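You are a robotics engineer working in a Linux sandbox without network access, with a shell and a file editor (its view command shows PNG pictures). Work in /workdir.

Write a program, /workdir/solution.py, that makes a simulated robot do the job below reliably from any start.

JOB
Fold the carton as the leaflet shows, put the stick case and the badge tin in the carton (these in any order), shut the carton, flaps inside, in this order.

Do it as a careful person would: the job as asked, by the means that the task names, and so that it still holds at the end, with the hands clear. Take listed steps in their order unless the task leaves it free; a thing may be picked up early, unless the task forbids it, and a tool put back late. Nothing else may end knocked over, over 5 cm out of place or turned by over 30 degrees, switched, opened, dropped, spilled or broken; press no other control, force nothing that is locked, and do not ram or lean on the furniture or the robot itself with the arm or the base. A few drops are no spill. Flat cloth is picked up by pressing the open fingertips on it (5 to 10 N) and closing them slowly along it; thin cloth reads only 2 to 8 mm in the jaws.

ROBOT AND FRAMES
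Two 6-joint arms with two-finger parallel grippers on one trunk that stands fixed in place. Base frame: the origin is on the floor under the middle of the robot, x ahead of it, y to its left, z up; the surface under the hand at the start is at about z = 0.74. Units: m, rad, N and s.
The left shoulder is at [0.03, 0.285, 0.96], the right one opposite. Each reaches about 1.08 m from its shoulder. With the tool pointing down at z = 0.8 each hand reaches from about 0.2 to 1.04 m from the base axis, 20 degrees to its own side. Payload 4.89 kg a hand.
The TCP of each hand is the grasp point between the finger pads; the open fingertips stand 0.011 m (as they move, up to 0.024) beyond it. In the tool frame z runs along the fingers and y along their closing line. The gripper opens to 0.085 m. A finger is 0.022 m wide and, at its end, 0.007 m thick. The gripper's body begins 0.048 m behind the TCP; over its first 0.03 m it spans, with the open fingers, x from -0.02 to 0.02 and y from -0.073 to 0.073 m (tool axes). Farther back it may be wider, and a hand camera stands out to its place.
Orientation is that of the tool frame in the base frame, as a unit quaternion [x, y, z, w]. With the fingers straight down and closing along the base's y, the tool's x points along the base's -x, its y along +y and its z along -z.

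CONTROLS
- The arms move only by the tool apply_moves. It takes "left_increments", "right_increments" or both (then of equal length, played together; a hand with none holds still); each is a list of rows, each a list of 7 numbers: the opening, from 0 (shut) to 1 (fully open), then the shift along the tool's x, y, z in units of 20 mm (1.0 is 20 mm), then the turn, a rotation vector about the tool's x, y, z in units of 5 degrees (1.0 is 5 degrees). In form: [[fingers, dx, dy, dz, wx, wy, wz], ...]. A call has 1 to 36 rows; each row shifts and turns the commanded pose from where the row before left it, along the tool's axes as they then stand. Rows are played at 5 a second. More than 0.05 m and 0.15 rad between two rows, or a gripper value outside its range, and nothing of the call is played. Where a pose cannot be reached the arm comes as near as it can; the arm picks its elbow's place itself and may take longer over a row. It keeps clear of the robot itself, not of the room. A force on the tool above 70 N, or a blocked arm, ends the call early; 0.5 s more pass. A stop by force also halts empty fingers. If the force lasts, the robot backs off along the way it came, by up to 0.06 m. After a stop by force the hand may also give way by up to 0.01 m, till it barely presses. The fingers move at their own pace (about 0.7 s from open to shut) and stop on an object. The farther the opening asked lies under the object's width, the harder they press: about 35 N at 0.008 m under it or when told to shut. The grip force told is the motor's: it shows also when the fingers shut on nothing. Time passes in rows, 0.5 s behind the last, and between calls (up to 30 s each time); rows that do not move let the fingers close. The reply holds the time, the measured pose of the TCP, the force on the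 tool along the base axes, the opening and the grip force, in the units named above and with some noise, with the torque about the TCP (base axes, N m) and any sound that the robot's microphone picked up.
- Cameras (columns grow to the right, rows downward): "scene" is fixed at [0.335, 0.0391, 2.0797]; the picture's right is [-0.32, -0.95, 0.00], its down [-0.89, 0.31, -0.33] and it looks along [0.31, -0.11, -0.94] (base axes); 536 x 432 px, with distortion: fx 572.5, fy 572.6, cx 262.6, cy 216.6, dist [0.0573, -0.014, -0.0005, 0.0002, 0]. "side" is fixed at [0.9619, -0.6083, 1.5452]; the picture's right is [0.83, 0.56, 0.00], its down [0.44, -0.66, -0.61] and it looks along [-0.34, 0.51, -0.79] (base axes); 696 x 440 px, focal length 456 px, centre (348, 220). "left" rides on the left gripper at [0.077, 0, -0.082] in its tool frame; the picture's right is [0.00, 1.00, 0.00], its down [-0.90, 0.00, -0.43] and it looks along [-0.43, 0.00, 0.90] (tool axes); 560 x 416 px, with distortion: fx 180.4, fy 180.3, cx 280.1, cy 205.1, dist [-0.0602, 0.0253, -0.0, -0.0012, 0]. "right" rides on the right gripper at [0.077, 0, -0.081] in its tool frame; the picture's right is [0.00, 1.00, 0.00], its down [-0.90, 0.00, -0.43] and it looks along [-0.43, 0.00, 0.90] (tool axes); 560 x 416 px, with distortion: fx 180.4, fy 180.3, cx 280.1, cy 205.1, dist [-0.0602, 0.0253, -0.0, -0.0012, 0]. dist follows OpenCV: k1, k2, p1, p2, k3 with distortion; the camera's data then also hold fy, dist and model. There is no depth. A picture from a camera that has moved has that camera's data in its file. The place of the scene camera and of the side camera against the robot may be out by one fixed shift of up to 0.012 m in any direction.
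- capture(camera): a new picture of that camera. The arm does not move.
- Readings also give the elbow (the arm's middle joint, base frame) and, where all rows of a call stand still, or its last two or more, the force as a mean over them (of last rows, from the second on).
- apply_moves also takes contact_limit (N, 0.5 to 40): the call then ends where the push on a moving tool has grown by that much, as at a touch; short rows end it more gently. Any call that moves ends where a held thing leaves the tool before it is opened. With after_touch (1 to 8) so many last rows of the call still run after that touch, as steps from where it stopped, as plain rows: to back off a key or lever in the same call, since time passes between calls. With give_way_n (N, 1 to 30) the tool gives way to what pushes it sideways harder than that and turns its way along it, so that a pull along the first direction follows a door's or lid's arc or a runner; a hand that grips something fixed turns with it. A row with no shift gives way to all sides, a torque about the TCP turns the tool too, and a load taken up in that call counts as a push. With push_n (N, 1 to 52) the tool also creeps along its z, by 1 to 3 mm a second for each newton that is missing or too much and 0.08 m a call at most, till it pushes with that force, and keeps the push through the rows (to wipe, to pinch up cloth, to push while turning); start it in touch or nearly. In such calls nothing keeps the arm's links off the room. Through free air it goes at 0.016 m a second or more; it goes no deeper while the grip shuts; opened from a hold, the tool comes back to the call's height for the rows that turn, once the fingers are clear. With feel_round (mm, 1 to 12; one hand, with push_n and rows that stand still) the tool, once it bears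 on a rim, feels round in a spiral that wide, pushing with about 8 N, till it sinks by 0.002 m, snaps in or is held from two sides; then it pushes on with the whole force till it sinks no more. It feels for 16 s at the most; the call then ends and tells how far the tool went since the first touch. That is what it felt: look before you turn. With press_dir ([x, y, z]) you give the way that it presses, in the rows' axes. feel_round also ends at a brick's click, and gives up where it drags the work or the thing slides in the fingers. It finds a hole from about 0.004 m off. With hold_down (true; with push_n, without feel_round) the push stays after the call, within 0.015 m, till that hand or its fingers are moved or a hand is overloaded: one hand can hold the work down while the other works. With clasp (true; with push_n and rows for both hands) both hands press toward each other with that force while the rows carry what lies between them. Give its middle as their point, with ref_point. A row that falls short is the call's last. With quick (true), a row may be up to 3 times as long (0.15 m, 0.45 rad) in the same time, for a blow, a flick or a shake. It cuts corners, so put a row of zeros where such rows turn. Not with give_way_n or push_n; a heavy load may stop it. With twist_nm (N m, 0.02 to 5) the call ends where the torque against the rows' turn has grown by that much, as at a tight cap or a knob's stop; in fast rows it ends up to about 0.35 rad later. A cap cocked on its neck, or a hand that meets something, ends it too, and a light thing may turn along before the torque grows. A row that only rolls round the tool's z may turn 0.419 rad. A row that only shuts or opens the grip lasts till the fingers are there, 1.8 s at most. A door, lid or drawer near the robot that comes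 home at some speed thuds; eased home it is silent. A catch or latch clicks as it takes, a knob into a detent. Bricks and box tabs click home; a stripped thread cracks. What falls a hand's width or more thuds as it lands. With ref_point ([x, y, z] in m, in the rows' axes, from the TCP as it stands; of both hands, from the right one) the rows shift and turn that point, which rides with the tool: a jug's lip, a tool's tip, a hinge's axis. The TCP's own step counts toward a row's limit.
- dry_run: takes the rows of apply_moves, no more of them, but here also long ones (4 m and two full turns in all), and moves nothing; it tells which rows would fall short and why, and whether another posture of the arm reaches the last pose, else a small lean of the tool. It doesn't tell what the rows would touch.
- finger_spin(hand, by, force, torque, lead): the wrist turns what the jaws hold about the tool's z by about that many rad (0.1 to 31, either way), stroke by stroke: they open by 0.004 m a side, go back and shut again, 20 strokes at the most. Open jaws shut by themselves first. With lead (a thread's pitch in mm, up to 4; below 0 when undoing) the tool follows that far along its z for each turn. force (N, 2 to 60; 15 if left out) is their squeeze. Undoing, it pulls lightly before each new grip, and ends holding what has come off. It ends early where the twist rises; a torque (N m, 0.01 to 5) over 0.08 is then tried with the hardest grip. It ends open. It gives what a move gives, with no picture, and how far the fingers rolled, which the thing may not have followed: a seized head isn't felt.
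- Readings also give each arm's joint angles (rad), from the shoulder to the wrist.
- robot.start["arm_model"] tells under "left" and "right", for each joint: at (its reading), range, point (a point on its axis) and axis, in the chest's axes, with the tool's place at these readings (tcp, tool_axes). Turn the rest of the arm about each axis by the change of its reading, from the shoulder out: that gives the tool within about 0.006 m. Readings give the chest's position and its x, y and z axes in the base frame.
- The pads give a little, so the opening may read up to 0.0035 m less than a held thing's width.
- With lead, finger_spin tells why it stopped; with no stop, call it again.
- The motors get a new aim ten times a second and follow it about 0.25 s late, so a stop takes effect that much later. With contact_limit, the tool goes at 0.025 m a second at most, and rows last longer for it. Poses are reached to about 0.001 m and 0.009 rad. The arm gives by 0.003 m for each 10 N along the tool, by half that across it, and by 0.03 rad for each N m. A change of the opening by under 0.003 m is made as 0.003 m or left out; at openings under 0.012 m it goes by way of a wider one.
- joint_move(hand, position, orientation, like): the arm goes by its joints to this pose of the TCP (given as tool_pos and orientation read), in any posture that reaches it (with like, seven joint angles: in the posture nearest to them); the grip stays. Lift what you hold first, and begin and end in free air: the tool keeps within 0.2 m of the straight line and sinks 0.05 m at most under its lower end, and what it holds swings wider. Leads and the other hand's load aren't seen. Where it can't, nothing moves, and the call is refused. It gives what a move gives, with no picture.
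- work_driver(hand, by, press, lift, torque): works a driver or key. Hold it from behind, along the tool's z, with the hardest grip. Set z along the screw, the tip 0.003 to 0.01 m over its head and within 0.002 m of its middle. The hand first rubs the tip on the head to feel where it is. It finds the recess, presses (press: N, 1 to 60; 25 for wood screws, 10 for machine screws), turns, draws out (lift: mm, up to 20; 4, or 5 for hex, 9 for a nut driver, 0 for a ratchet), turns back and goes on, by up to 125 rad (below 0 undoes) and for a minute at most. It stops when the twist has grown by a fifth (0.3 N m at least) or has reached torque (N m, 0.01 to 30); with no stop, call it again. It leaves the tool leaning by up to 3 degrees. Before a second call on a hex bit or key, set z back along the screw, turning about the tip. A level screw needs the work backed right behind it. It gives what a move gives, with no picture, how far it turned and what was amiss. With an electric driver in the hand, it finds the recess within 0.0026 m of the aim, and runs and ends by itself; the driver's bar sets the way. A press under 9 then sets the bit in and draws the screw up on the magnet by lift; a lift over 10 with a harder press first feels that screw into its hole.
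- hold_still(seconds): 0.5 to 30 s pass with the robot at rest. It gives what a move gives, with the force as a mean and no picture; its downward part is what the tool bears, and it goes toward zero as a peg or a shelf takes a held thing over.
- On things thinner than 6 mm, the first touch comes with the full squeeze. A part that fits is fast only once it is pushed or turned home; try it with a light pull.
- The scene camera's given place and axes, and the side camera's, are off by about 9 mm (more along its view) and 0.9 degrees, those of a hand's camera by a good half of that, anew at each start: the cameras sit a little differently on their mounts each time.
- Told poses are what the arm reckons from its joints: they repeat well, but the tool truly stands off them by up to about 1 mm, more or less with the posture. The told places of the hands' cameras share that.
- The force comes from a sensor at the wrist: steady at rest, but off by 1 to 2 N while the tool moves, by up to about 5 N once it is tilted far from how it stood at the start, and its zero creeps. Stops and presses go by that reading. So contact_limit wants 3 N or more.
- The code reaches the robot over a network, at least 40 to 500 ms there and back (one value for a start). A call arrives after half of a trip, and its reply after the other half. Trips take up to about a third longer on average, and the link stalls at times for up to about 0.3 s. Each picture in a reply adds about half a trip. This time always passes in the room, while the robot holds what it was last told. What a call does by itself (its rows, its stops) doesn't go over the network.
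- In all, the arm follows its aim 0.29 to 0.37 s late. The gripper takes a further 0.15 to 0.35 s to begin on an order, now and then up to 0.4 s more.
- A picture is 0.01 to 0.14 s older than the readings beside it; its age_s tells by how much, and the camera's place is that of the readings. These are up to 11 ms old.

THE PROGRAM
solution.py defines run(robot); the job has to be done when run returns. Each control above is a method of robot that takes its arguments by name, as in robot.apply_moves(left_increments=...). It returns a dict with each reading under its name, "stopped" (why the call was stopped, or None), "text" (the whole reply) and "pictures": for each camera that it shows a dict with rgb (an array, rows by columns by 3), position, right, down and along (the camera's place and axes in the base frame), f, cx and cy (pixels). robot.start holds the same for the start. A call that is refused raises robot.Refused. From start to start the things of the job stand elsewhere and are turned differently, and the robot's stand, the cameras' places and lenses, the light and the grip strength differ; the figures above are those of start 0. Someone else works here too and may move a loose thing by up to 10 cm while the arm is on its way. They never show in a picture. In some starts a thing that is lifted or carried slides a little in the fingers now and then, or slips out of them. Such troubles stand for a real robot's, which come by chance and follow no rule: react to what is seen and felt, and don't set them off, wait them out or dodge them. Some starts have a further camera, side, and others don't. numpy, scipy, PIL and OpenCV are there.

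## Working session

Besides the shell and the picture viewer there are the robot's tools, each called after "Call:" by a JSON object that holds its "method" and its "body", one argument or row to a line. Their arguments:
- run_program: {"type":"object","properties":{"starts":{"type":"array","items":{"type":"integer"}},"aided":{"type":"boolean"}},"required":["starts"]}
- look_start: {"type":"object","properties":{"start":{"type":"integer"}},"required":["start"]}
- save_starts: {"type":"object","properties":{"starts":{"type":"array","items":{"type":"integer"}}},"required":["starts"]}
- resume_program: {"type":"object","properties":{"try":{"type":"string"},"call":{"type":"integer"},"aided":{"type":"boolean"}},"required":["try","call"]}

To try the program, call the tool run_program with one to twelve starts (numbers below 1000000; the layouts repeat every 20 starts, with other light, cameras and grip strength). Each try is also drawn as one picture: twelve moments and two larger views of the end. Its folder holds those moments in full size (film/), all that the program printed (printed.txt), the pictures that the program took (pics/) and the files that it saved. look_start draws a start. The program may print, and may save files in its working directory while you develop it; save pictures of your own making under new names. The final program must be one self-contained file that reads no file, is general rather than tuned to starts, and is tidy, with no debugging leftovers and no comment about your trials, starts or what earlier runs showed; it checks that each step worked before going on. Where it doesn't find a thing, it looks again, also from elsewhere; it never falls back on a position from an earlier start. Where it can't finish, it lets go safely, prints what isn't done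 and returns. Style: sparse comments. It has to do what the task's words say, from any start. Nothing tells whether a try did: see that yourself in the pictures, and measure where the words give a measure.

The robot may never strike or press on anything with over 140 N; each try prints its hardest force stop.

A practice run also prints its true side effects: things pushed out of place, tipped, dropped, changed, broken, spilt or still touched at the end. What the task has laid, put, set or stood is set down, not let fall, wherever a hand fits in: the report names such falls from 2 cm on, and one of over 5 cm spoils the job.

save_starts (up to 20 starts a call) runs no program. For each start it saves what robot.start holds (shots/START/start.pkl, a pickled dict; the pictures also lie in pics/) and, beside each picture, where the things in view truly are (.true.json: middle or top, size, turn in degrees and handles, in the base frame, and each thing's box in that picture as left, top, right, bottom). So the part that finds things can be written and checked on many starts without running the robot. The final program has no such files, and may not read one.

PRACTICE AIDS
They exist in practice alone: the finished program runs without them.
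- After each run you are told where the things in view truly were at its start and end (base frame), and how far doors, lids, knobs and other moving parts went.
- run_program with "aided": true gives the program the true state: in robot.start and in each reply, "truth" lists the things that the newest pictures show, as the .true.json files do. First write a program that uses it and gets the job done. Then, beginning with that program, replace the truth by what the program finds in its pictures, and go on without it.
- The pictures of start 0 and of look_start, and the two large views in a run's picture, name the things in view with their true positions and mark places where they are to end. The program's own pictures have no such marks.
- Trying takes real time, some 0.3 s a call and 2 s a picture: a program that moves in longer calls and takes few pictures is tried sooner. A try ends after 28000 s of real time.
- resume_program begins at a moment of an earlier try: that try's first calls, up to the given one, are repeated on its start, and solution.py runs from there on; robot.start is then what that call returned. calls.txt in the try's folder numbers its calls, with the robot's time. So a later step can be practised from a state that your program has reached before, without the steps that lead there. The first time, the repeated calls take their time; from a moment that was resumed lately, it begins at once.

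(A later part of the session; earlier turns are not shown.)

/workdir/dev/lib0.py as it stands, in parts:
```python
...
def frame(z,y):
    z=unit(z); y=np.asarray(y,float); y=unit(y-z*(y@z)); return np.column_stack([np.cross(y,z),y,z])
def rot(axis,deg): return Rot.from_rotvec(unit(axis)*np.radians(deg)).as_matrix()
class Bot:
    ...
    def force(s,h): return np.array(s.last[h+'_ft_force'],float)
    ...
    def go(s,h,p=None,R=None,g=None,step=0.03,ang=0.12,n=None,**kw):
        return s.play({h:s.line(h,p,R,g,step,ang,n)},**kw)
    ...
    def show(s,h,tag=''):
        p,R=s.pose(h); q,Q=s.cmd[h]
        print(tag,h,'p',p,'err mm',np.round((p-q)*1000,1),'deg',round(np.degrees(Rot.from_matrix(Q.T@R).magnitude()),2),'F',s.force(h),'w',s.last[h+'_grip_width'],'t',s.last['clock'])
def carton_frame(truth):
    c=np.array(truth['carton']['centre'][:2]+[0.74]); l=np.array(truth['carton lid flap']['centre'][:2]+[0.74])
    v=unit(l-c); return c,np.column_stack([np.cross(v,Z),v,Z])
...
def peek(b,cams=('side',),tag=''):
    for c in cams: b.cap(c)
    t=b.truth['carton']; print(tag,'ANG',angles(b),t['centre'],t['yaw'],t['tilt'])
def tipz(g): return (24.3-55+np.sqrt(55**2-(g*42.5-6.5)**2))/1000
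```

Call:
{"method": "run_program", "body": {
  "starts": [3],
  "aided": true
}}

```text
start 3: the program ran to its end; ended at 25 s after 22 calls; force stops 0; side effects: promo is still touched; picture: runs/005_start3/film.png
truly, at the start (base frame, m): carton middle [0.708, 0.063, 0.741], turned 8.0 degrees; stick case middle [0.636, -0.277, 0.748], turned -82.0 degrees; carton inside top [0.708, 0.064, 0.743], turned 8.0 degrees; badge tin middle [0.768, 0.457, 0.748], turned -68.0 degrees; carton lid flap middle [0.668, 0.347, 0.741], turned to 0.0 degrees (shut 90.0, open 0.0); carton lid middle [0.681, 0.257, 0.741], turned to 0.0 degrees (shut 90.0, open 0.0); carton left lid wing middle [0.586, 0.247, 0.741], turned to 0.0 degrees (shut 90.0, open 0.0); carton right lid wing middle [0.775, 0.273, 0.741], turned to 0.0 degrees (shut 90.0, open 0.0); carton inner wall middle [0.729, -0.091, 0.741], turned to 0.0 degrees (shut 90.0, open 0.0); carton left front ear middle [0.618, -0.053, 0.741], turned to -0.0 degrees (shut 90.0, open 0.0); carton wall top middle [0.726, -0.064, 0.741], turned to -0.0 degrees (shut 90.0, open 0.0); carton front wall middle [0.722, -0.037, 0.741], turned to -0.0 degrees (shut 90.0, open 0.0); carton back wall middle [0.694, 0.162, 0.741], turned to -0.0 degrees (shut 90.0, open 0.0); carton left back ear middle [0.59, 0.147, 0.741], turned to 0.0 degrees (shut 90.0, open 0.0); carton right back ear middle [0.799, 0.176, 0.741], turned to 0.0 degrees (shut 90.0, open 0.0); carton right front ear middle [0.827, -0.024, 0.741], turned to -0.0 degrees (shut 90.0, open 0.0)
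truly, at the end (base frame, m): carton middle [0.708, 0.063, 0.741], turned 8.0 degrees; stick case middle [0.636, -0.277, 0.748], turned -82.0 degrees; carton inside top [0.708, 0.064, 0.743], turned 8.0 degrees; badge tin middle [0.768, 0.457, 0.748], turned -68.0 degrees; carton back wall middle [0.694, 0.162, 0.741], turned to 0.1 degrees (shut 90.0, open 0.0); carton left side middle [0.604, 0.048, 0.742], turned to 0.1 degrees (shut 90.0, open 0.0); carton left front ear middle [0.618, -0.053, 0.742], turned to -0.0 degrees (shut 90.0, open 0.0); carton right back ear middle [0.799, 0.176, 0.741], turned to 0.0 degrees (shut 90.0, open 0.0); carton right side middle [0.813, 0.077, 0.741], turned to 0.0 degrees (shut 90.0, open 0.0); carton left back ear middle [0.59, 0.147, 0.742], turned to 0.0 degrees (shut 90.0, open 0.0); carton lid middle [0.681, 0.257, 0.741], turned to -0.0 degrees (shut 90.0, open 0.0); carton front wall middle [0.722, -0.037, 0.742], turned to -0.0 degrees (shut 90.0, open 0.0); carton right lid wing middle [0.775, 0.273, 0.741], turned to 0.0 degrees (shut 90.0, open 0.0); carton left lid wing middle [0.586, 0.247, 0.741], turned to 0.0 degrees (shut 90.0, open 0.0); carton wall top middle [0.726, -0.064, 0.742], turned to -0.0 degrees (shut 90.0, open 0.0); carton right front ear middle [0.827, -0.024, 0.742], turned to -0.0 degrees (shut 90.0, open 0.0)
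truly, parts that move: carton lid flap turns from 90 (shut) to 0 (open) degrees: 0 at the start, 0 to 0 on the way, 0 at the end; carton lid turns from 90 (shut) to 0 (open) degrees: 0 at the start, 0 to 0 on the way, -0 at the end; carton left lid wing turns from 90 (shut) to 0 (open) degrees: 0 at the start, 0 to 0 on the way, 0 at the end; carton right lid wing turns from 90 (shut) to 0 (open) degrees: 0 at the start, 0 to 0 on the way, 0 at the end; carton inner wall turns from 90 (shut) to 0 (open) degrees: 0 at the start, 0 to 0 on the way, -0 at the end; carton left front ear turns from 90 (shut) to 0 (open) degrees: -0 at the start, -0 to -0 on the way, -0 at the end; carton wall top turns from 90 (shut) to 0 (open) degrees: -0 at the start, -0 to -0 on the way, -0 at the end; carton front wall turns from 90 (shut) to 0 (open) degrees: -0 at the start, -0 to -0 on the way, -0 at the end
 left p [0.7014 0.1127 0.7676] err mm [0.4 0.2 5.6] deg 0.31 F [-3.9 -0.8 14.9] w 0.0 t 6.5
 right p [ 0.5738 -0.001   0.8237] err mm [ 0.1  0.4 -0.2] deg 0.3 F [ 0.3 -0.3  0. ] w 0.0 t 10.2
 right p [ 0.5734 -0.0009  0.7645] err mm [-0.3  0.5  0. ] deg 0.33 F [ 0.5 -0.1 -0.1] w 0.0 t 11.7
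-131 right p [0.5779 0.0001 0.7641] err mm [ 0.3  0.9 -0.4] deg 0.33 F [-0.1 -0.3  0.2] w 0.0 t 12.7
-130 right p [ 0.5784 -0.0001  0.7648] err mm [-0.2  0.6  0.3] deg 0.33 F [-0.2 -0.1 -0.1] w 0.0 t 13.6
-129 right p [ 0.5798 -0.0003  0.7642] err mm [ 0.2  0.2 -0.3] deg 0.33 F [-0.3 -0.3 -0.2] w 0.0 t 14.4
-128.5 right p [ 0.5803 -0.0003  0.7646] err mm [0.2 0.2 0.1] deg 0.33 F [-0.9  0.1  0. ] w 0.0 t 15.4
5 right p [ 0.581  -0.0004  0.7683] err mm [ 0.7  0.  -0.3] deg 0.33 F [-0.3 -0.3 -0.5] w 0.0 t 16.7
 left p [0.7015 0.1126 0.7676] err mm [0.5 0.1 5.6] deg 0.31 F [-3.1 -0.9 15. ] w 0.0 t 16.7
 ANG {} [0.708, 0.063, 0.741] 8.0 0
10 right p [ 0.5809 -0.0004  0.7726] err mm [ 0.1 -0.  -0.1] deg 0.33 F [ 0.4 -0.2 -0.5] w 0.0 t 18.1
 left p [0.7015 0.1126 0.7676] err mm [0.5 0.1 5.6] deg 0.31 F [-3.3 -0.8 15.2] w 0.0 t 18.1
 ANG {} [0.708, 0.063, 0.741] 8.0 0
20 right p [0.5834 0.0006 0.7807] err mm [0.5 0.7 0.1] deg 0.33 F [ 0.2  0.1 -0.8] w 0.0 t 19.9
 left p [0.7016 0.1126 0.7676] err mm [0.6 0.1 5.6] deg 0.31 F [-3.2 -0.9 14.8] w 0.0 t 19.9
 ANG {} [0.708, 0.063, 0.741] 8.0 0
30 right p [0.5864 0.0007 0.788 ] err mm [0.1 0.3 0. ] deg 0.33 F [-0.1  0.1 -0.5] w 0.0 t 21.6
 left p [0.7016 0.1126 0.7676] err mm [0.6 0.1 5.6] deg 0.31 F [-3.2 -0.9 14.8] w 0.0 t 21.6
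 ANG {} [0.708, 0.063, 0.741] 8.0 0
45 right p [0.5943 0.0012 0.798 ] err mm [ 0.6 -0.3  0.3] deg 0.33 F [-0.1  0.  -0.2] w 0.0 t 23.8
 left p [0.7016 0.1126 0.7676] err mm [0.6 0.1 5.6] deg 0.31 F [-3.  -0.8 14.8] w 0.0 t 23.8
 ANG {} [0.708, 0.063, 0.741] 8.0 0
 ANG {} [0.708, 0.063, 0.741] 8.0 0
 ANG {} [0.708, 0.063, 0.741] 8.0 0
```

```bash
cd /workdir; cat > dev/e4.py <<'E'
def run(robot):
    b=Bot(robot)
    c,C=carton_frame(b.truth)
    W=lambda u,v,z: c+C@np.array([u,v,z])/1000
    Rl=C@frame([0,-0.6,-0.8],[1,0,0])
    if Rl[2,0]<0: Rl=Rl@rot(Z,180)
    b.go('left',W(0,50,80),Rl,g=0)
    b.go('left',W(0,50,32))
    b.go('left',W(0,50,20),step=0.003); b.show('left')
    Rr=C@frame([0,0.0,-1],[-1,0,0])
    if Rr[1,0]>0: Rr=Rr@rot(Z,180)
    v=-45
    T=lambda u,z: W(u-7,v,z+23.9)
    b.go('right',T(-135,60),Rr,g=0)
    b.go('right',T(-135,0.3),step=0.015)
    u=-130
    while u<-120:
        b.go('right',T(u,0.3)); b.show('right',u)
        if b.force('right')[0]<-5: break
        u+=0.7
    r=-u-81.5
    for a in (3,6,10,20,30,45):
        t=np.radians(a)
        b.go('right',T(-81.5-r*np.cos(t),0.3+r*np.sin(t)),step=0.002); b.show('right',a)
        peek(b,('right',))
    peek(b,('side',))
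    b.go('right',T(-150,35)); peek(b,('right',))
E
cat dev/lib0.py dev/e4.py > solution.py
```

```text
(no output)
```

Call:
{"method": "run_program", "body": {
  "starts": [3],
  "aided": true
}}

```text
start 3: the program ran to its end; ended at 31 s after 30 calls; force stops 0; side effects: promo is still touched; picture: runs/006_start3/film.png
truly, at the start (base frame, m): carton middle [0.708, 0.063, 0.741], turned 8.0 degrees; stick case middle [0.636, -0.277, 0.748], turned -82.0 degrees; carton inside top [0.708, 0.064, 0.743], turned 8.0 degrees; badge tin middle [0.768, 0.457, 0.748], turned -68.0 degrees; carton lid flap middle [0.668, 0.347, 0.741], turned to 0.0 degrees (shut 90.0, open 0.0); carton lid middle [0.681, 0.257, 0.741], turned to 0.0 degrees (shut 90.0, open 0.0); carton left lid wing middle [0.586, 0.247, 0.741], turned to 0.0 degrees (shut 90.0, open 0.0); carton right lid wing middle [0.775, 0.273, 0.741], turned to 0.0 degrees (shut 90.0, open 0.0); carton inner wall middle [0.729, -0.091, 0.741], turned to 0.0 degrees (shut 90.0, open 0.0); carton left front ear middle [0.618, -0.053, 0.741], turned to -0.0 degrees (shut 90.0, open 0.0); carton wall top middle [0.726, -0.064, 0.741], turned to -0.0 degrees (shut 90.0, open 0.0); carton front wall middle [0.722, -0.037, 0.741], turned to -0.0 degrees (shut 90.0, open 0.0); carton back wall middle [0.694, 0.162, 0.741], turned to -0.0 degrees (shut 90.0, open 0.0); carton left back ear middle [0.59, 0.147, 0.741], turned to 0.0 degrees (shut 90.0, open 0.0); carton right back ear middle [0.799, 0.176, 0.741], turned to 0.0 degrees (shut 90.0, open 0.0); carton right front ear middle [0.827, -0.024, 0.741], turned to -0.0 degrees (shut 90.0, open 0.0)
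truly, at the end (base frame, m): carton middle [0.71, 0.063, 0.741], turned 8.0 degrees; stick case middle [0.636, -0.277, 0.748], turned -82.0 degrees; carton inside top [0.71, 0.065, 0.743], turned 8.0 degrees; badge tin middle [0.768, 0.457, 0.748], turned -68.0 degrees; carton back wall middle [0.696, 0.163, 0.741], turned to 0.1 degrees (shut 90.0, open 0.0); carton left side middle [0.606, 0.048, 0.742], turned to 0.5 degrees (shut 90.0, open 0.0); carton left front ear middle [0.621, -0.053, 0.742], turned to -0.0 degrees (shut 90.0, open 0.0); carton right back ear middle [0.8, 0.178, 0.742], turned to 0.1 degrees (shut 90.0, open 0.0); carton right side middle [0.815, 0.079, 0.741], turned to 0.1 degrees (shut 90.0, open 0.0); carton left back ear middle [0.591, 0.147, 0.742], turned to 0.1 degrees (shut 90.0, open 0.0); carton lid middle [0.682, 0.257, 0.742], turned to -0.1 degrees (shut 90.0, open 0.0); carton front wall middle [0.725, -0.036, 0.742], turned to -0.0 degrees (shut 90.0, open 0.0); carton right lid wing middle [0.776, 0.274, 0.742], turned to -0.0 degrees (shut 90.0, open 0.0); carton left lid wing middle [0.587, 0.247, 0.742], turned to -0.0 degrees (shut 90.0, open 0.0); carton wall top middle [0.729, -0.064, 0.742], turned to -0.0 degrees (shut 90.0, open 0.0); carton right front ear middle [0.83, -0.023, 0.742], turned to -0.0 degrees (shut 90.0, open 0.0)
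truly, parts that move: carton lid flap turns from 90 (shut) to 0 (open) degrees: 0 at the start, 0 to 0 on the way, 0 at the end; carton lid turns from 90 (shut) to 0 (open) degrees: 0 at the start, -0.1 to 0 on the way, -0.1 at the end; carton left lid wing turns from 90 (shut) to 0 (open) degrees: 0 at the start, 0 to 0 on the way, -0 at the end; carton right lid wing turns from 90 (shut) to 0 (open) degrees: 0 at the start, 0 to 0 on the way, -0 at the end; carton inner wall turns from 90 (shut) to 0 (open) degrees: 0 at the start, 0 to 0 on the way, -0 at the end; carton left front ear turns from 90 (shut) to 0 (open) degrees: -0 at the start, -0 to -0 on the way, -0 at the end; carton wall top turns from 90 (shut) to 0 (open) degrees: -0 at the start, -0 to -0 on the way, -0 at the end; carton front wall turns from 90 (shut) to 0 (open) degrees: -0 at the start, -0 to -0 on the way, -0 at the end
 left p [0.7015 0.113  0.7675] err mm [0.5 0.5 7.5] deg 0.54 F [-5.  -0.7 19.8] w 0.0 t 6.6
-130 right p [ 0.5788 -0.0001  0.7644] err mm [0.2 0.6 0.2] deg 0.16 F [-0.3 -0.5 -0.4] w 0.0 t 12.9
-129.3 right p [ 0.5795 -0.0004  0.7643] err mm [0.2 0.2 0.1] deg 0.16 F [-0.1 -0.3 -0.4] w 0.0 t 13.8
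-128.60000000000002 right p [ 0.5802 -0.0006  0.7646] err mm [ 0.2 -0.1  0.4] deg 0.16 F [-0.1  0.1 -0.4] w 0.0 t 14.7
-127.90000000000002 right p [ 0.5805 -0.0005  0.7641] err mm [-0.2 -0.1 -0.1] deg 0.16 F [-1.9  0.   0.3] w 0.0 t 15.6
-127.20000000000002 right p [ 0.5807 -0.0006  0.7642] err mm [-0.7 -0.3  0. ] deg 0.32 F [-2.6 -0.1 -0.2] w 0.0 t 16.5
-126.50000000000001 right p [ 0.5815 -0.0004  0.7645] err mm [-0.6 -0.2  0.3] deg 0.41 F [-3.9 -2.4 -0.1] w 0.0 t 17.4
-125.80000000000001 right p [ 0.5816 -0.0003  0.7645] err mm [-1.2 -0.2  0.3] deg 0.41 F [-3.8 -2.4  0. ] w 0.0 t 18.3
-125.10000000000001 right p [ 0.582  -0.0003  0.7645] err mm [-1.5 -0.3  0.3] deg 0.51 F [-4.5 -2.7  0.3] w 0.0 t 19.2
-124.4 right p [ 0.5823 -0.0002  0.7644] err mm [-1.9 -0.3  0.2] deg 0.51 F [-5.  -2.7  0.2] w 0.0 t 20.1
-123.7 right p [ 0.5831 -0.0003  0.7642] err mm [-1.8 -0.5  0. ] deg 0.67 F [-5.5 -2.4  0.5] w 0.0 t 21.0
3 right p [ 0.5834 -0.0002  0.7656] err mm [-1.5 -0.4 -0.8] deg 0.51 F [-4.3 -2.1 -1. ] w 0.0 t 22.1
 ANG {'left side': 1.6} [0.71, 0.063, 0.741] 8.0 0
6 right p [ 0.5835 -0.0002  0.767 ] err mm [-1.6 -0.4 -1.6] deg 0.51 F [-3.9 -2.1 -1.5] w 0.0 t 23.3
 ANG {'left side': 3.4} [0.71, 0.063, 0.741] 8.0 0
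10 right p [ 0.5837 -0.0001  0.7701] err mm [-1.8 -0.4 -1.4] deg 0.51 F [-4.  -2.  -1.7] w 0.0 t 24.5
 ANG {'left side': 6.4} [0.71, 0.063, 0.741] 8.0 0
20 right p [0.5875 0.0004 0.7782] err mm [ 0.1 -0.2 -0.4] deg 0.16 F [-0.1 -0.2 -0.7] w 0.0 t 26.1
 ANG {} [0.71, 0.063, 0.741] 8.0 0
30 right p [0.5906 0.0008 0.7857] err mm [ 0.1 -0.2  0.4] deg 0.16 F [-0.2 -0.3 -0.4] w 0.0 t 27.7
 ANG {} [0.71, 0.063, 0.741] 8.0 0
45 right p [0.5976 0.0025 0.7946] err mm [0.5 0.6 0.6] deg 0.16 F [-0.2 -0.3 -0.4] w 0.0 t 29.7
 ANG {} [0.71, 0.063, 0.741] 8.0 0
 ANG {} [0.71, 0.063, 0.741] 8.0 0
 ANG {} [0.71, 0.063, 0.741] 8.0 0
```

```bash
cd /workdir; cat > dev/e5.py <<'E'
def run(robot):
    b=Bot(robot)
    c,C=carton_frame(b.truth)
    W=lambda u,v,z: c+C@np.array([u,v,z])/1000
    Rl=C@frame([0.35,-0.35,-0.87],[0.7,0.7,0])
    Rl=C@frame([0,-0.6,-0.8],[1,0,0])
    if Rl[2,0]<0: Rl=Rl@rot(Z,180)
    b.go('left',W(10,10,80),Rl,g=0)
    b.go('left',W(10,0,32))
    b.go('left',W(10,0,16),step=0.003); b.show('left')
    # outer finger pad pushes the edge
    Rr=C@frame([0.26,0.0,-0.966],[-1,0,0])
    if Rr[1,0]>0: Rr=Rr@rot(Z,180)
    g=0.35
    sg=-np.sign((C.T@Rr[:,1])[0])
    v=-45
    def T(u,z,R=Rr): return W(u,v,z)-R@np.array([0,sg*g*0.0425,tipz(g)])
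    b.go('right',T(-135,60),Rr,g=g); b.show('right')
    b.go('right',T(-135,1.8),step=0.015)
    u=-131
    while u<-118:
        b.go('right',T(u,1.8)); b.show('right',u)
        if b.force('right')[0]<-9: break
        u+=1.5
    r=-u-81.5
    for a in (5,10,15,20,30,45):
        t=np.radians(a)
        b.go('right',T(-81.5-r*np.cos(t),1.8+r*np.sin(t)),step=0.002); b.show('right',a)
        peek(b,('right',))
    peek(b,('side',))
    b.go('right',T(-135,35)); peek(b,('right',))
E
cat dev/lib0.py dev/e5.py > solution.py
```

```text
(no output)
```

Call:
{"method": "run_program", "body": {
  "starts": [3],
  "aided": true
}}

```text
start 3: the program ran to its end; ended at 30 s after 29 calls; force stops 0; side effects: promo is still touched; picture: runs/007_start3/film.png
truly, at the start (base frame, m): carton middle [0.708, 0.063, 0.741], turned 8.0 degrees; stick case middle [0.636, -0.277, 0.748], turned -82.0 degrees; carton inside top [0.708, 0.064, 0.743], turned 8.0 degrees; badge tin middle [0.768, 0.457, 0.748], turned -68.0 degrees; carton lid flap middle [0.668, 0.347, 0.741], turned to 0.0 degrees (shut 90.0, open 0.0); carton lid middle [0.681, 0.257, 0.741], turned to 0.0 degrees (shut 90.0, open 0.0); carton left lid wing middle [0.586, 0.247, 0.741], turned to 0.0 degrees (shut 90.0, open 0.0); carton right lid wing middle [0.775, 0.273, 0.741], turned to 0.0 degrees (shut 90.0, open 0.0); carton inner wall middle [0.729, -0.091, 0.741], turned to 0.0 degrees (shut 90.0, open 0.0); carton left front ear middle [0.618, -0.053, 0.741], turned to -0.0 degrees (shut 90.0, open 0.0); carton wall top middle [0.726, -0.064, 0.741], turned to -0.0 degrees (shut 90.0, open 0.0); carton front wall middle [0.722, -0.037, 0.741], turned to -0.0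 degrees (shut 90.0, open 0.0); carton back wall middle [0.694, 0.162, 0.741], turned to -0.0 degrees (shut 90.0, open 0.0); carton left back ear middle [0.59, 0.147, 0.741], turned to 0.0 degrees (shut 90.0, open 0.0); carton right back ear middle [0.799, 0.176, 0.741], turned to 0.0 degrees (shut 90.0, open 0.0); carton right front ear middle [0.827, -0.024, 0.741], turned to -0.0 degrees (shut 90.0, open 0.0)
truly, at the end (base frame, m): carton middle [0.709, 0.063, 0.741], turned 8.0 degrees; stick case middle [0.636, -0.277, 0.748], turned -82.0 degrees; carton inside top [0.708, 0.064, 0.743], turned 8.0 degrees; badge tin middle [0.768, 0.457, 0.748], turned -68.0 degrees; carton left side middle [0.604, 0.048, 0.741], turned to 0.0 degrees (shut 90.0, open 0.0); carton left front ear middle [0.618, -0.054, 0.742], turned to 0.0 degrees (shut 90.0, open 0.0); carton right side middle [0.813, 0.077, 0.741], turned to 0.0 degrees (shut 90.0, open 0.0); carton back wall middle [0.695, 0.162, 0.741], turned to 0.1 degrees (shut 90.0, open 0.0); carton front wall middle [0.723, -0.037, 0.741], turned to 0.0 degrees (shut 90.0, open 0.0); carton wall top middle [0.726, -0.064, 0.742], turned to -0.0 degrees (shut 90.0, open 0.0); carton right back ear middle [0.799, 0.176, 0.741], turned to 0.1 degrees (shut 90.0, open 0.0); carton right front ear middle [0.827, -0.024, 0.742], turned to 0.0 degrees (shut 90.0, open 0.0); carton left back ear middle [0.59, 0.147, 0.742], turned to 0.1 degrees (shut 90.0, open 0.0); carton inner wall middle [0.73, -0.091, 0.742], turned to -0.0 degrees (shut 90.0, open 0.0); carton lid middle [0.681, 0.257, 0.742], turned to -0.0 degrees (shut 90.0, open 0.0); carton right lid wing middle [0.775, 0.273, 0.741], turned to 0.0 degrees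 (shut 90.0, open 0.0)
truly, parts that move: carton lid flap turns from 90 (shut) to 0 (open) degrees: 0 at the start, 0 to 0 on the way, 0 at the end; carton lid turns from 90 (shut) to 0 (open) degrees: 0 at the start, 0 to 0 on the way, -0 at the end; carton left lid wing turns from 90 (shut) to 0 (open) degrees: 0 at the start, 0 to 0 on the way, 0 at the end; carton right lid wing turns from 90 (shut) to 0 (open) degrees: 0 at the start, 0 to 0 on the way, 0 at the end; carton inner wall turns from 90 (shut) to 0 (open) degrees: 0 at the start, 0 to 0 on the way, -0 at the end; carton left front ear turns from 90 (shut) to 0 (open) degrees: -0 at the start, -0 to -0 on the way, 0 at the end; carton wall top turns from 90 (shut) to 0 (open) degrees: -0 at the start, -0 to -0 on the way, -0 at the end; carton front wall turns from 90 (shut) to 0 (open) degrees: -0 at the start, -0 to -0 on the way, 0 at the end
 left p [0.7182 0.0648 0.7675] err mm [ 0.3  0.4 11.5] deg 0.66 F [-6.4  0.6 24.2] w 0.0 t 6.7
 right p [0.5888 0.0008 0.8266] err mm [ 0.1  0.  -0.1] deg 0.31 F [ 0.8 -0.5 -0.2] w 0.0296 t 11.3
-131 right p [0.5932 0.0018 0.7685] err mm [ 0.5  0.5 -0. ] deg 0.42 F [ 0.4 -0.3  0. ] w 0.0296 t 13.8
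-129.5 right p [0.5948 0.0015 0.769 ] err mm [ 0.6 -0.   0.5] deg 0.31 F [ 0.  -0.2 -0.2] w 0.0296 t 14.7
-128.0 right p [0.5959 0.0016 0.7694] err mm [ 0.2 -0.1  0.9] deg 0.34 F [-1.3  0.2  2.1] w 0.0296 t 15.6
-126.5 right p [0.5973 0.0018 0.77  ] err mm [ 0.2 -0.1  1.5] deg 0.34 F [-1.5 -0.3  2.3] w 0.0296 t 16.5
-125.0 right p [0.5984 0.0018 0.7701] err mm [-0.2 -0.4  1.6] deg 0.29 F [-2.  -0.2  3.5] w 0.0296 t 17.4
-123.5 right p [0.6001 0.0022 0.7706] err mm [-0.  -0.2  2.1] deg 0.29 F [-1.3 -0.3  3.6] w 0.0296 t 18.3
-122.0 right p [0.601  0.0021 0.7705] err mm [-0.6 -0.5  2. ] deg 0.36 F [-2.2  0.1  3.8] w 0.0296 t 19.2
-120.5 right p [0.6027 0.0023 0.7705] err mm [-0.4 -0.5  2. ] deg 0.36 F [-2.3  0.   3.9] w 0.0296 t 20.1
-119.0 right p [0.6035 0.0026 0.7703] err mm [-1.1 -0.4  1.8] deg 0.35 F [-2.  -1.4  4. ] w 0.0296 t 21.0
5 right p [0.6065 0.0029 0.7711] err mm [ 0.3 -0.3 -0.5] deg 0.3 F [ 0.3  0.  -0.2] w 0.0293 t 22.1
 ANG {} [0.708, 0.063, 0.741] 8.0 0
10 right p [0.607  0.0029 0.7752] err mm [ 0.4 -0.4  0.4] deg 0.31 F [ 0.3 -0.4 -0.4] w 0.0296 t 23.3
 ANG {} [0.708, 0.063, 0.741] 8.0 0
15 right p [0.6075 0.0028 0.7778] err mm [ 0.2 -0.6 -0. ] deg 0.31 F [ 0.4 -0.5 -0.7] w 0.0296 t 24.5
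 ANG {} [0.709, 0.063, 0.741] 8.0 0
20 right p [0.6082 0.0031 0.781 ] err mm [-0.  -0.4  0.2] deg 0.31 F [ 0.3 -0.2 -0.5] w 0.0296 t 25.8
 ANG {} [0.709, 0.063, 0.741] 8.0 0
30 right p [0.6105 0.0038 0.7868] err mm [-0.3 -0.1  0.3] deg 0.31 F [ 0.7 -0.3 -0.5] w 0.0296 t 27.4
 ANG {} [0.709, 0.063, 0.741] 8.0 0
45 right p [0.6164 0.0046 0.7943] err mm [-0.1 -0.1  0.3] deg 0.31 F [ 0.  -0.1 -0.4] w 0.0296 t 29.2
 ANG {} [0.709, 0.063, 0.741] 8.0 0
 ANG {} [0.709, 0.063, 0.741] 8.0 0
 ANG {} [0.709, 0.063, 0.741] 8.0 0
```

```bash
cd /workdir; cat > dev/e5.py <<'E'
def run(robot):
    b=Bot(robot)
    c,C=carton_frame(b.truth)
    W=lambda u,v,z: c+C@np.array([u,v,z])/1000
    Rl=C@frame([0,-0.6,-0.8],[1,0,0])
    if Rl[2,0]<0: Rl=Rl@rot(Z,180)
    b.go('left',W(10,10,80),Rl,g=1)
    b.go('left',W(10,0,22))
    b.go('left',W(10,0,8),step=0.003); b.show('left')
    Rr=C@frame([0,0.0,-1],[-1,0,0])
    if Rr[1,0]>0: Rr=Rr@rot(Z,180)
    v=-55
    T=lambda u,z: W(u-7,v,z+23.9)
    b.go('right',T(-135,60),Rr,g=0); b.show('right')
    b.go('right',T(-135,-0.3),step=0.015)
    u=-129
    while u<-118:
        b.go('right',T(u,-0.3)); b.show('right',u)
        if b.force('right')[0]<-10: break
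        u+=1.5
    r=-u-81.5
    for a in (5,10,15,20,30,45,60):
        t=np.radians(a)
        b.go('right',T(-81.5-48*np.cos(t)+(48-r)*(1-a/90),48*np.sin(t)),step=0.002); b.show('right',a)
        peek(b,('right',))
    peek(b,('side',))
    b.go('right',T(-135,35)); peek(b,('right',))
E
cat dev/lib0.py dev/e5.py > solution.py
```

```text
(no output)
```

Call:
{"method": "run_program", "body": {
  "starts": [3],
  "aided": true
}}

```text
start 3: the program ran to its end; ended at 30 s after 28 calls; force stops 0; side effects: promo is still touched; picture: runs/008_start3/film.png
truly, at the start (base frame, m): carton middle [0.708, 0.063, 0.741], turned 8.0 degrees; stick case middle [0.636, -0.277, 0.748], turned -82.0 degrees; carton inside top [0.708, 0.064, 0.743], turned 8.0 degrees; badge tin middle [0.768, 0.457, 0.748], turned -68.0 degrees; carton lid flap middle [0.668, 0.347, 0.741], turned to 0.0 degrees (shut 90.0, open 0.0); carton lid middle [0.681, 0.257, 0.741], turned to 0.0 degrees (shut 90.0, open 0.0); carton left lid wing middle [0.586, 0.247, 0.741], turned to 0.0 degrees (shut 90.0, open 0.0); carton right lid wing middle [0.775, 0.273, 0.741], turned to 0.0 degrees (shut 90.0, open 0.0); carton inner wall middle [0.729, -0.091, 0.741], turned to 0.0 degrees (shut 90.0, open 0.0); carton left front ear middle [0.618, -0.053, 0.741], turned to -0.0 degrees (shut 90.0, open 0.0); carton wall top middle [0.726, -0.064, 0.741], turned to -0.0 degrees (shut 90.0, open 0.0); carton front wall middle [0.722, -0.037, 0.741], turned to -0.0 degrees (shut 90.0, open 0.0); carton back wall middle [0.694, 0.162, 0.741], turned to -0.0 degrees (shut 90.0, open 0.0); carton left back ear middle [0.59, 0.147, 0.741], turned to 0.0 degrees (shut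 90.0, open 0.0); carton right back ear middle [0.799, 0.176, 0.741], turned to 0.0 degrees (shut 90.0, open 0.0); carton right front ear middle [0.827, -0.024, 0.741], turned to -0.0 degrees (shut 90.0, open 0.0)
truly, at the end (base frame, m): carton middle [0.711, 0.064, 0.741], turned 8.0 degrees; stick case middle [0.636, -0.277, 0.748], turned -82.0 degrees; carton inside top [0.711, 0.066, 0.743], turned 8.0 degrees; badge tin middle [0.768, 0.457, 0.748], turned -68.0 degrees; carton left front ear middle [0.621, -0.053, 0.742], turned to 0.0 degrees (shut 90.0, open 0.0); carton left side middle [0.606, 0.049, 0.741], turned to 0.0 degrees (shut 90.0, open 0.0); carton right side middle [0.815, 0.079, 0.741], turned to 0.0 degrees (shut 90.0, open 0.0); carton back wall middle [0.696, 0.164, 0.741], turned to 0.0 degrees (shut 90.0, open 0.0); carton front wall middle [0.725, -0.036, 0.741], turned to 0.0 degrees (shut 90.0, open 0.0); carton wall top middle [0.729, -0.063, 0.742], turned to -0.0 degrees (shut 90.0, open 0.0); carton right back ear middle [0.801, 0.178, 0.742], turned to 0.0 degrees (shut 90.0, open 0.0); carton right front ear middle [0.83, -0.022, 0.742], turned to -0.0 degrees (shut 90.0, open 0.0); carton left back ear middle [0.592, 0.148, 0.741], turned to 0.0 degrees (shut 90.0, open 0.0); carton inner wall middle [0.733, -0.09, 0.742], turned to -0.0 degrees (shut 90.0, open 0.0); carton lid middle [0.682, 0.258, 0.741], turned to -0.0 degrees (shut 90.0, open 0.0); carton right lid wing middle [0.776, 0.275, 0.742], turned to 0.0 degrees (shut 90.0, open 0.0)
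truly, parts that move: carton lid flap turns from 90 (shut) to 0 (open) degrees: 0 at the start, 0 to 0 on the way, 0 at the end; carton lid turns from 90 (shut) to 0 (open) degrees: 0 at the start, 0 to 0 on the way, -0 at the end; carton left lid wing turns from 90 (shut) to 0 (open) degrees: 0 at the start, 0 to 0 on the way, 0 at the end; carton right lid wing turns from 90 (shut) to 0 (open) degrees: 0 at the start, 0 to 0 on the way, 0 at the end; carton inner wall turns from 90 (shut) to 0 (open) degrees: 0 at the start, 0 to 0 on the way, -0 at the end; carton left front ear turns from 90 (shut) to 0 (open) degrees: -0 at the start, -0 to -0 on the way, 0 at the end; carton wall top turns from 90 (shut) to 0 (open) degrees: -0 at the start, -0 to -0 on the way, -0 at the end; carton front wall turns from 90 (shut) to 0 (open) degrees: -0 at the start, -0 to -0 on the way, 0 at the end
 left p [0.718  0.0647 0.7572] err mm [0.1 0.3 9.2] deg 0.23 F [-4.  -0.5 21.6] w 0.0854 t 6.5
 right p [ 0.5752 -0.0113  0.8232] err mm [ 0.1 -0.  -0.7] deg 0.23 F [ 0.5 -0.3  0.2] w 0.0 t 10.2
-129 right p [ 0.5804 -0.0104  0.7641] err mm [-0.6  0.   0.5] deg 0.27 F [-1.4  0.1  1.9] w 0.0 t 12.9
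-127.5 right p [ 0.5817 -0.0105  0.7642] err mm [-0.8 -0.3  0.6] deg 0.27 F [-2.9 -0.1  1.9] w 0.0 t 13.8
-126.0 right p [ 0.5822 -0.0104  0.7642] err mm [-1.8 -0.4  0.6] deg 0.3 F [-5.5 -2.8  2.9] w 0.0 t 14.7
-124.5 right p [ 0.5835 -0.0103  0.7641] err mm [-2.  -0.5  0.5] deg 0.36 F [-7.4 -3.3  3.4] w 0.0 t 15.6
-123.0 right p [ 0.5843 -0.0102  0.7641] err mm [-2.6 -0.6  0.5] deg 0.44 F [-9.9 -3.2  4. ] w 0.0 t 16.5
-121.5 right p [ 0.5852 -0.0099  0.7639] err mm [-3.2 -0.5  0.3] deg 0.44 F [-11.1  -3.5   4. ] w 0.0 t 17.4
5 right p [ 0.586  -0.0098  0.7662] err mm [-2.2 -0.4 -1.9] deg 0.44 F [-8.4 -2.9 -1. ] w 0.0 t 18.7
 ANG {'left side': 2.3} [0.711, 0.064, 0.741] 8.0 0
10 right p [ 0.5864 -0.0098  0.77  ] err mm [-1.9 -0.4 -2.2] deg 0.44 F [-7.3 -2.5 -2. ] w 0.0 t 20.1
 ANG {'left side': 7.2} [0.711, 0.064, 0.741] 8.0 0
15 right p [ 0.5869 -0.0096  0.7739] err mm [-1.8 -0.3 -2.4] deg 0.44 F [-6.5 -2.  -2.7] w 0.0 t 21.5
 ANG {'left side': 11.5} [0.711, 0.064, 0.741] 8.0 0
20 right p [ 0.5899 -0.0085  0.7797] err mm [ 0.4  0.7 -0.6] deg 0.22 F [ 0.  -0.1 -0.4] w 0.0 t 22.9
 ANG {} [0.711, 0.064, 0.741] 8.0 0
30 right p [ 0.5925 -0.0088  0.7878] err mm [ 0.3  0.1 -0.1] deg 0.22 F [ 0.2 -0.2 -0.6] w 0.0 t 24.7
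 ANG {} [0.711, 0.064, 0.741] 8.0 0
45 right p [ 0.5981 -0.0079  0.7975] err mm [-0.3  0.1 -0.3] deg 0.22 F [-0.2 -0.3 -0.1] w 0.0 t 26.7
 ANG {} [0.711, 0.064, 0.741] 8.0 0
60 right p [ 0.6064 -0.0064  0.8056] err mm [-0.5  0.4  0.1] deg 0.22 F [-0.3  0.1  0. ] w 0.0 t 28.7
 ANG {} [0.711, 0.064, 0.741] 8.0 0
 ANG {} [0.711, 0.064, 0.741] 8.0 0
 ANG {} [0.711, 0.064, 0.741] 8.0 0
```

```bash
cd /workdir; cat > dev/e6.py <<'E'
def run(robot):
    b=Bot(robot)
    c,C=carton_frame(b.truth)
    W=lambda u,v,z: c+C@np.array([u,v,z])/1000
    Rl=C@frame([0,-0.6,-0.8],[1,0,0])
    if Rl[2,0]<0: Rl=Rl@rot(Z,180)
    b.go('left',W(25,10,80),Rl,g=1)
    b.go('left',W(25,0,22))
    b.go('left',W(25,0,0),step=0.003); b.show('left')
    Rr=C@frame([0,0.0,-1],[-1,0,0])
    if Rr[1,0]>0: Rr=Rr@rot(Z,180)
    v=-55
    T=lambda u,z: W(u-7,v,z+23.9)
    b.go('right',T(-135,60),Rr,g=0)
    b.go('right',T(-135,-0.3),step=0.015)
    b.go('right',T(-118,-0.3),step=0.003); b.show('right')
    r=36.5
    for a in (7,14,21,28,35,45,55):
        t=np.radians(a)
        b.go('right',T(-81.5-r*np.cos(t),1+r*np.sin(t)),step=0.002); b.show('right',a)
        peek(b,('right',))
    b.go('right',T(-145,35),step=0.005); peek(b,('right',))
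    b.go('right',T(-145,3),step=0.01)
    for u,z in ((-120,3),(-105,20),(-95,30),(-83,35),(-110,35),(-83,35),(-60,25),(-100,30)):
        b.go('right',T(u,z),step=0.004); b.show('right',(u,z)); peek(b,('right',))
    peek(b,('side',))
E
cat dev/lib0.py dev/e6.py > solution.py
```

```text
(no output)
```

Call:
{"method": "run_program", "body": {
  "starts": [3],
  "aided": true
}}

```text
start 3: the program ran to its end; ended at 47 s after 40 calls; force stops 0; side effects: promo is still touched; picture: runs/009_start3/film.png
truly, at the start (base frame, m): carton middle [0.708, 0.063, 0.741], turned 8.0 degrees; stick case middle [0.636, -0.277, 0.748], turned -82.0 degrees; carton inside top [0.708, 0.064, 0.743], turned 8.0 degrees; badge tin middle [0.768, 0.457, 0.748], turned -68.0 degrees; carton lid flap middle [0.668, 0.347, 0.741], turned to 0.0 degrees (shut 90.0, open 0.0); carton lid middle [0.681, 0.257, 0.741], turned to 0.0 degrees (shut 90.0, open 0.0); carton left lid wing middle [0.586, 0.247, 0.741], turned to 0.0 degrees (shut 90.0, open 0.0); carton right lid wing middle [0.775, 0.273, 0.741], turned to 0.0 degrees (shut 90.0, open 0.0); carton inner wall middle [0.729, -0.091, 0.741], turned to 0.0 degrees (shut 90.0, open 0.0); carton left front ear middle [0.618, -0.053, 0.741], turned to -0.0 degrees (shut 90.0, open 0.0); carton wall top middle [0.726, -0.064, 0.741], turned to -0.0 degrees (shut 90.0, open 0.0); carton front wall middle [0.722, -0.037, 0.741], turned to -0.0 degrees (shut 90.0, open 0.0); carton back wall middle [0.694, 0.162, 0.741], turned to -0.0 degrees (shut 90.0, open 0.0); carton left back ear middle [0.59, 0.147, 0.741], turned to 0.0 degrees (shut 90.0, open 0.0); carton right back ear middle [0.799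, 0.176, 0.741], turned to 0.0 degrees (shut 90.0, open 0.0); carton right front ear middle [0.827, -0.024, 0.741], turned to -0.0 degrees (shut 90.0, open 0.0)
truly, at the end (base frame, m): carton middle [0.712, 0.063, 0.741], turned 8.0 degrees; stick case middle [0.636, -0.277, 0.748], turned -82.0 degrees; carton inside top [0.711, 0.065, 0.743], turned 8.0 degrees; badge tin middle [0.768, 0.457, 0.748], turned -68.0 degrees; carton left front ear middle [0.622, -0.053, 0.742], turned to 0.0 degrees (shut 90.0, open 0.0); carton left side middle [0.607, 0.048, 0.741], turned to 0.1 degrees (shut 90.0, open 0.0); carton right side middle [0.816, 0.079, 0.741], turned to 0.1 degrees (shut 90.0, open 0.0); carton back wall middle [0.697, 0.163, 0.741], turned to 0.1 degrees (shut 90.0, open 0.0); carton front wall middle [0.726, -0.036, 0.742], turned to 0.1 degrees (shut 90.0, open 0.0); carton right back ear middle [0.801, 0.178, 0.742], turned to 0.1 degrees (shut 90.0, open 0.0); carton right front ear middle [0.831, -0.023, 0.742], turned to 0.0 degrees (shut 90.0, open 0.0); carton wall top middle [0.73, -0.063, 0.742], turned to -0.0 degrees (shut 90.0, open 0.0); carton inner wall middle [0.734, -0.09, 0.742], turned to -0.0 degrees (shut 90.0, open 0.0); carton left back ear middle [0.593, 0.147, 0.742], turned to 0.1 degrees (shut 90.0, open 0.0); carton lid middle [0.683, 0.257, 0.742], turned to -0.1 degrees (shut 90.0, open 0.0); carton right lid wing middle [0.777, 0.274, 0.742], turned to 0.0 degrees (shut 90.0, open 0.0)
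truly, parts that move: carton lid flap turns from 90 (shut) to 0 (open) degrees: 0 at the start, 0 to 0 on the way, 0 at the end; carton lid turns from 90 (shut) to 0 (open) degrees: 0 at the start, -0.1 to 0 on the way, -0.1 at the end; carton left lid wing turns from 90 (shut) to 0 (open) degrees: 0 at the start, 0 to 0 on the way, 0 at the end; carton right lid wing turns from 90 (shut) to 0 (open) degrees: 0 at the start, 0 to 0 on the way, 0 at the end; carton inner wall turns from 90 (shut) to 0 (open) degrees: 0 at the start, 0 to 0 on the way, -0 at the end; carton left front ear turns from 90 (shut) to 0 (open) degrees: -0 at the start, -0 to -0 on the way, 0 at the end; carton wall top turns from 90 (shut) to 0 (open) degrees: -0 at the start, -0 to -0 on the way, -0 at the end; carton front wall turns from 90 (shut) to 0 (open) degrees: -0 at the start, -0 to 0.1 on the way, 0.1 at the end
 left p [0.7331 0.0672 0.7568] err mm [ 0.3  0.7 16.8] deg 0.35 F [-8.7  0.1 37.9] w 0.0854 t 7.1
 right p [ 0.587  -0.0102  0.7642] err mm [-4.9 -1.3  0.6] deg 1.04 F [-16.8  -3.7   5.7] w 0.0 t 15.3
7 right p [ 0.5877 -0.0102  0.7664] err mm [-4.5 -1.3 -2.9] deg 1.04 F [-14.8  -3.2  -0.4] w 0.0 t 16.6
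 ANG {'left side': 2.8} [0.712, 0.063, 0.741] 8.0 0
14 right p [ 0.5936 -0.0084  0.7728] err mm [ 0.6  0.3 -0.9] deg 0.19 F [-0.1 -0.1 -0.1] w 0.0 t 18.1
 ANG {} [0.712, 0.063, 0.741] 8.0 0
21 right p [ 0.5948 -0.0086  0.7774] err mm [ 0.5 -0.  -0.6] deg 0.25 F [-0.2 -0.2 -0.5] w 0.0 t 19.4
 ANG {} [0.712, 0.063, 0.741] 8.0 0
28 right p [ 0.5968 -0.0089  0.7818] err mm [ 0.7 -0.6 -0.2] deg 0.25 F [ 0.   0.  -0.2] w 0.0 t 20.8
 ANG {} [0.712, 0.063, 0.741] 8.0 0
35 right p [ 0.5992 -0.0084  0.7852] err mm [ 0.8 -0.4 -0.6] deg 0.28 F [ 0.  -0.3 -0.4] w 0.0 t 22.2
 ANG {} [0.712, 0.063, 0.741] 8.0 0
45 right p [ 0.6035 -0.0076  0.7909] err mm [ 1.  -0.2  0.2] deg 0.25 F [ 0.   0.  -0.2] w 0.0 t 23.8
 ANG {} [0.712, 0.063, 0.741] 8.0 0
55 right p [ 0.6081 -0.0066  0.7946] err mm [ 0.8  0.1 -0.2] deg 0.28 F [ 0.   0.1 -0.4] w 0.0 t 25.4
 ANG {} [0.712, 0.063, 0.741] 8.0 0
 ANG {} [0.712, 0.063, 0.741] 8.0 0
(-120, 3) right p [ 0.5911 -0.0093  0.7672] err mm [ 1.2 -0.1  0.3] deg 0.28 F [-0.7  0.5  0.8] w 0.0 t 31.7
 ANG {} [0.712, 0.063, 0.741] 8.0 0
(-105, 20) right p [ 0.6061 -0.0067  0.7837] err mm [ 1.3  0.4 -0.2] deg 0.25 F [-0.1 -0.1  0. ] w 0.0 t 33.7
 ANG {} [0.712, 0.063, 0.741] 8.0 0
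(-95, 30) right p [ 0.6159 -0.0059  0.7934] err mm [ 1.2 -0.2 -0.5] deg 0.25 F [ 0.1 -0.6 -0.4] w 0.0 t 35.3
 ANG {} [0.712, 0.063, 0.741] 8.0 0
(-83, 35) right p [ 0.627  -0.0046  0.7985] err mm [ 0.4 -0.6 -0.4] deg 0.28 F [-0.1  0.  -0.3] w 0.0 t 36.9
 ANG {} [0.712, 0.063, 0.741] 8.0 0
(-110, 35) right p [ 0.6002 -0.0078  0.7988] err mm [ 0.4 -0.  -0.1] deg 0.25 F [ 0.4 -0.3  0.1] w 0.0 t 39.3
 ANG {} [0.712, 0.063, 0.741] 8.0 0
(-83, 35) right p [ 0.6274 -0.0042  0.7987] err mm [ 0.8 -0.2 -0.2] deg 0.28 F [-0.2 -0.2  0.1] w 0.0 t 41.5
 ANG {} [0.712, 0.063, 0.741] 8.0 0
(-60, 25) right p [ 0.6503 -0.0009  0.789 ] err mm [ 1.  -0.1  0.1] deg 0.28 F [-0.2  0.  -0.1] w 0.0 t 43.7
 ANG {} [0.712, 0.063, 0.741] 8.0 0
(-100, 30) right p [ 0.6107 -0.0062  0.7944] err mm [1.  0.2 0.5] deg 0.25 F [ 0.7 -0.3 -0.5] w 0.0 t 46.7
 ANG {} [0.712, 0.063, 0.741] 8.0 0
 ANG {} [0.712, 0.063, 0.741] 8.0 0
```

```bash
cd /workdir; cat > dev/e7.py <<'E'
def run(robot):
    b=Bot(robot)
    c,C=carton_frame(b.truth)
    W=lambda u,v,z: c+C@np.array([u,v,z])/1000
    Rl=C@frame([0,-0.6,-0.8],[1,0,0])
    if Rl[2,0]<0: Rl=Rl@rot(Z,180)
    b.go('left',W(25,10,80),Rl,g=1)
    b.go('left',W(25,0,22))
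    b.go('left',W(25,0,3),step=0.003); b.show('left')
    def trial(name,R,g,pt,hinge,d,L,pre,top=32):
        d=np.array(d,float); hinge=np.array(hinge,float)
        def T(r,z): return W(*(hinge+d*r),z)-R@pt
        b.go('right',T(L+8,40),R,g=g,n=4)
        b.go('right',T(L+8,-0.3),step=0.015)
        b.go('right',T(L-pre,-0.3),step=0.003)
        out=[tuple(b.force('right'))]
        for a in range(8,top+1,8):
            t=np.radians(a)
            b.go('right',T(L*np.cos(t)-pre*np.cos(t),1+L*np.sin(t)-pre*0.5*np.sin(t)),step=0.003); f=C.T@b.force('right')
            out.append((round(float(f[:2]@d),1),round(float(f[2]),1)))
            if abs(f[:2]@d)<0.7 and f[2]>-0.9: break
        print(name,pre,out)
        if len(out)>3: peek(b,('right',))
        b.go('right',T(L+12,40),step=0.006)
        if len(out)>3: peek(b,('right',)); return True
    Rb=C@frame([0,0.0,-1],[-1,0,0])
    if Rb[1,0]>0: Rb=Rb@rot(Z,180)
    sg=-np.sign((C.T@Rb[:,1])[0])
    Rp=C@rot([0,1,0],-4)@C.T@Rb; print(C.T@Rp[:,2])
    Rx=C@frame([0,0,-1],[0,1,0])
    for pre in (5,8):
        if trial('pad',Rp,1,np.array([0,sg*0.0425,tipz(1)]),(-81.5,-55),(-1,0),48.3,pre): break
        if trial('xside',Rx,0,np.array([-0.011,0,tipz(0)]),(-81.5,-55),(-1,0),48.3,pre): break
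    for pre in (4,7):
        if trial('ear',Rx,0,np.array([0,0.007,tipz(0)]),(-104,-73.2),(0,-1),58.4,pre,64): break
    peek(b,('side',))
E
cat dev/lib0.py dev/e7.py > solution.py
```

```text
(no output)
```

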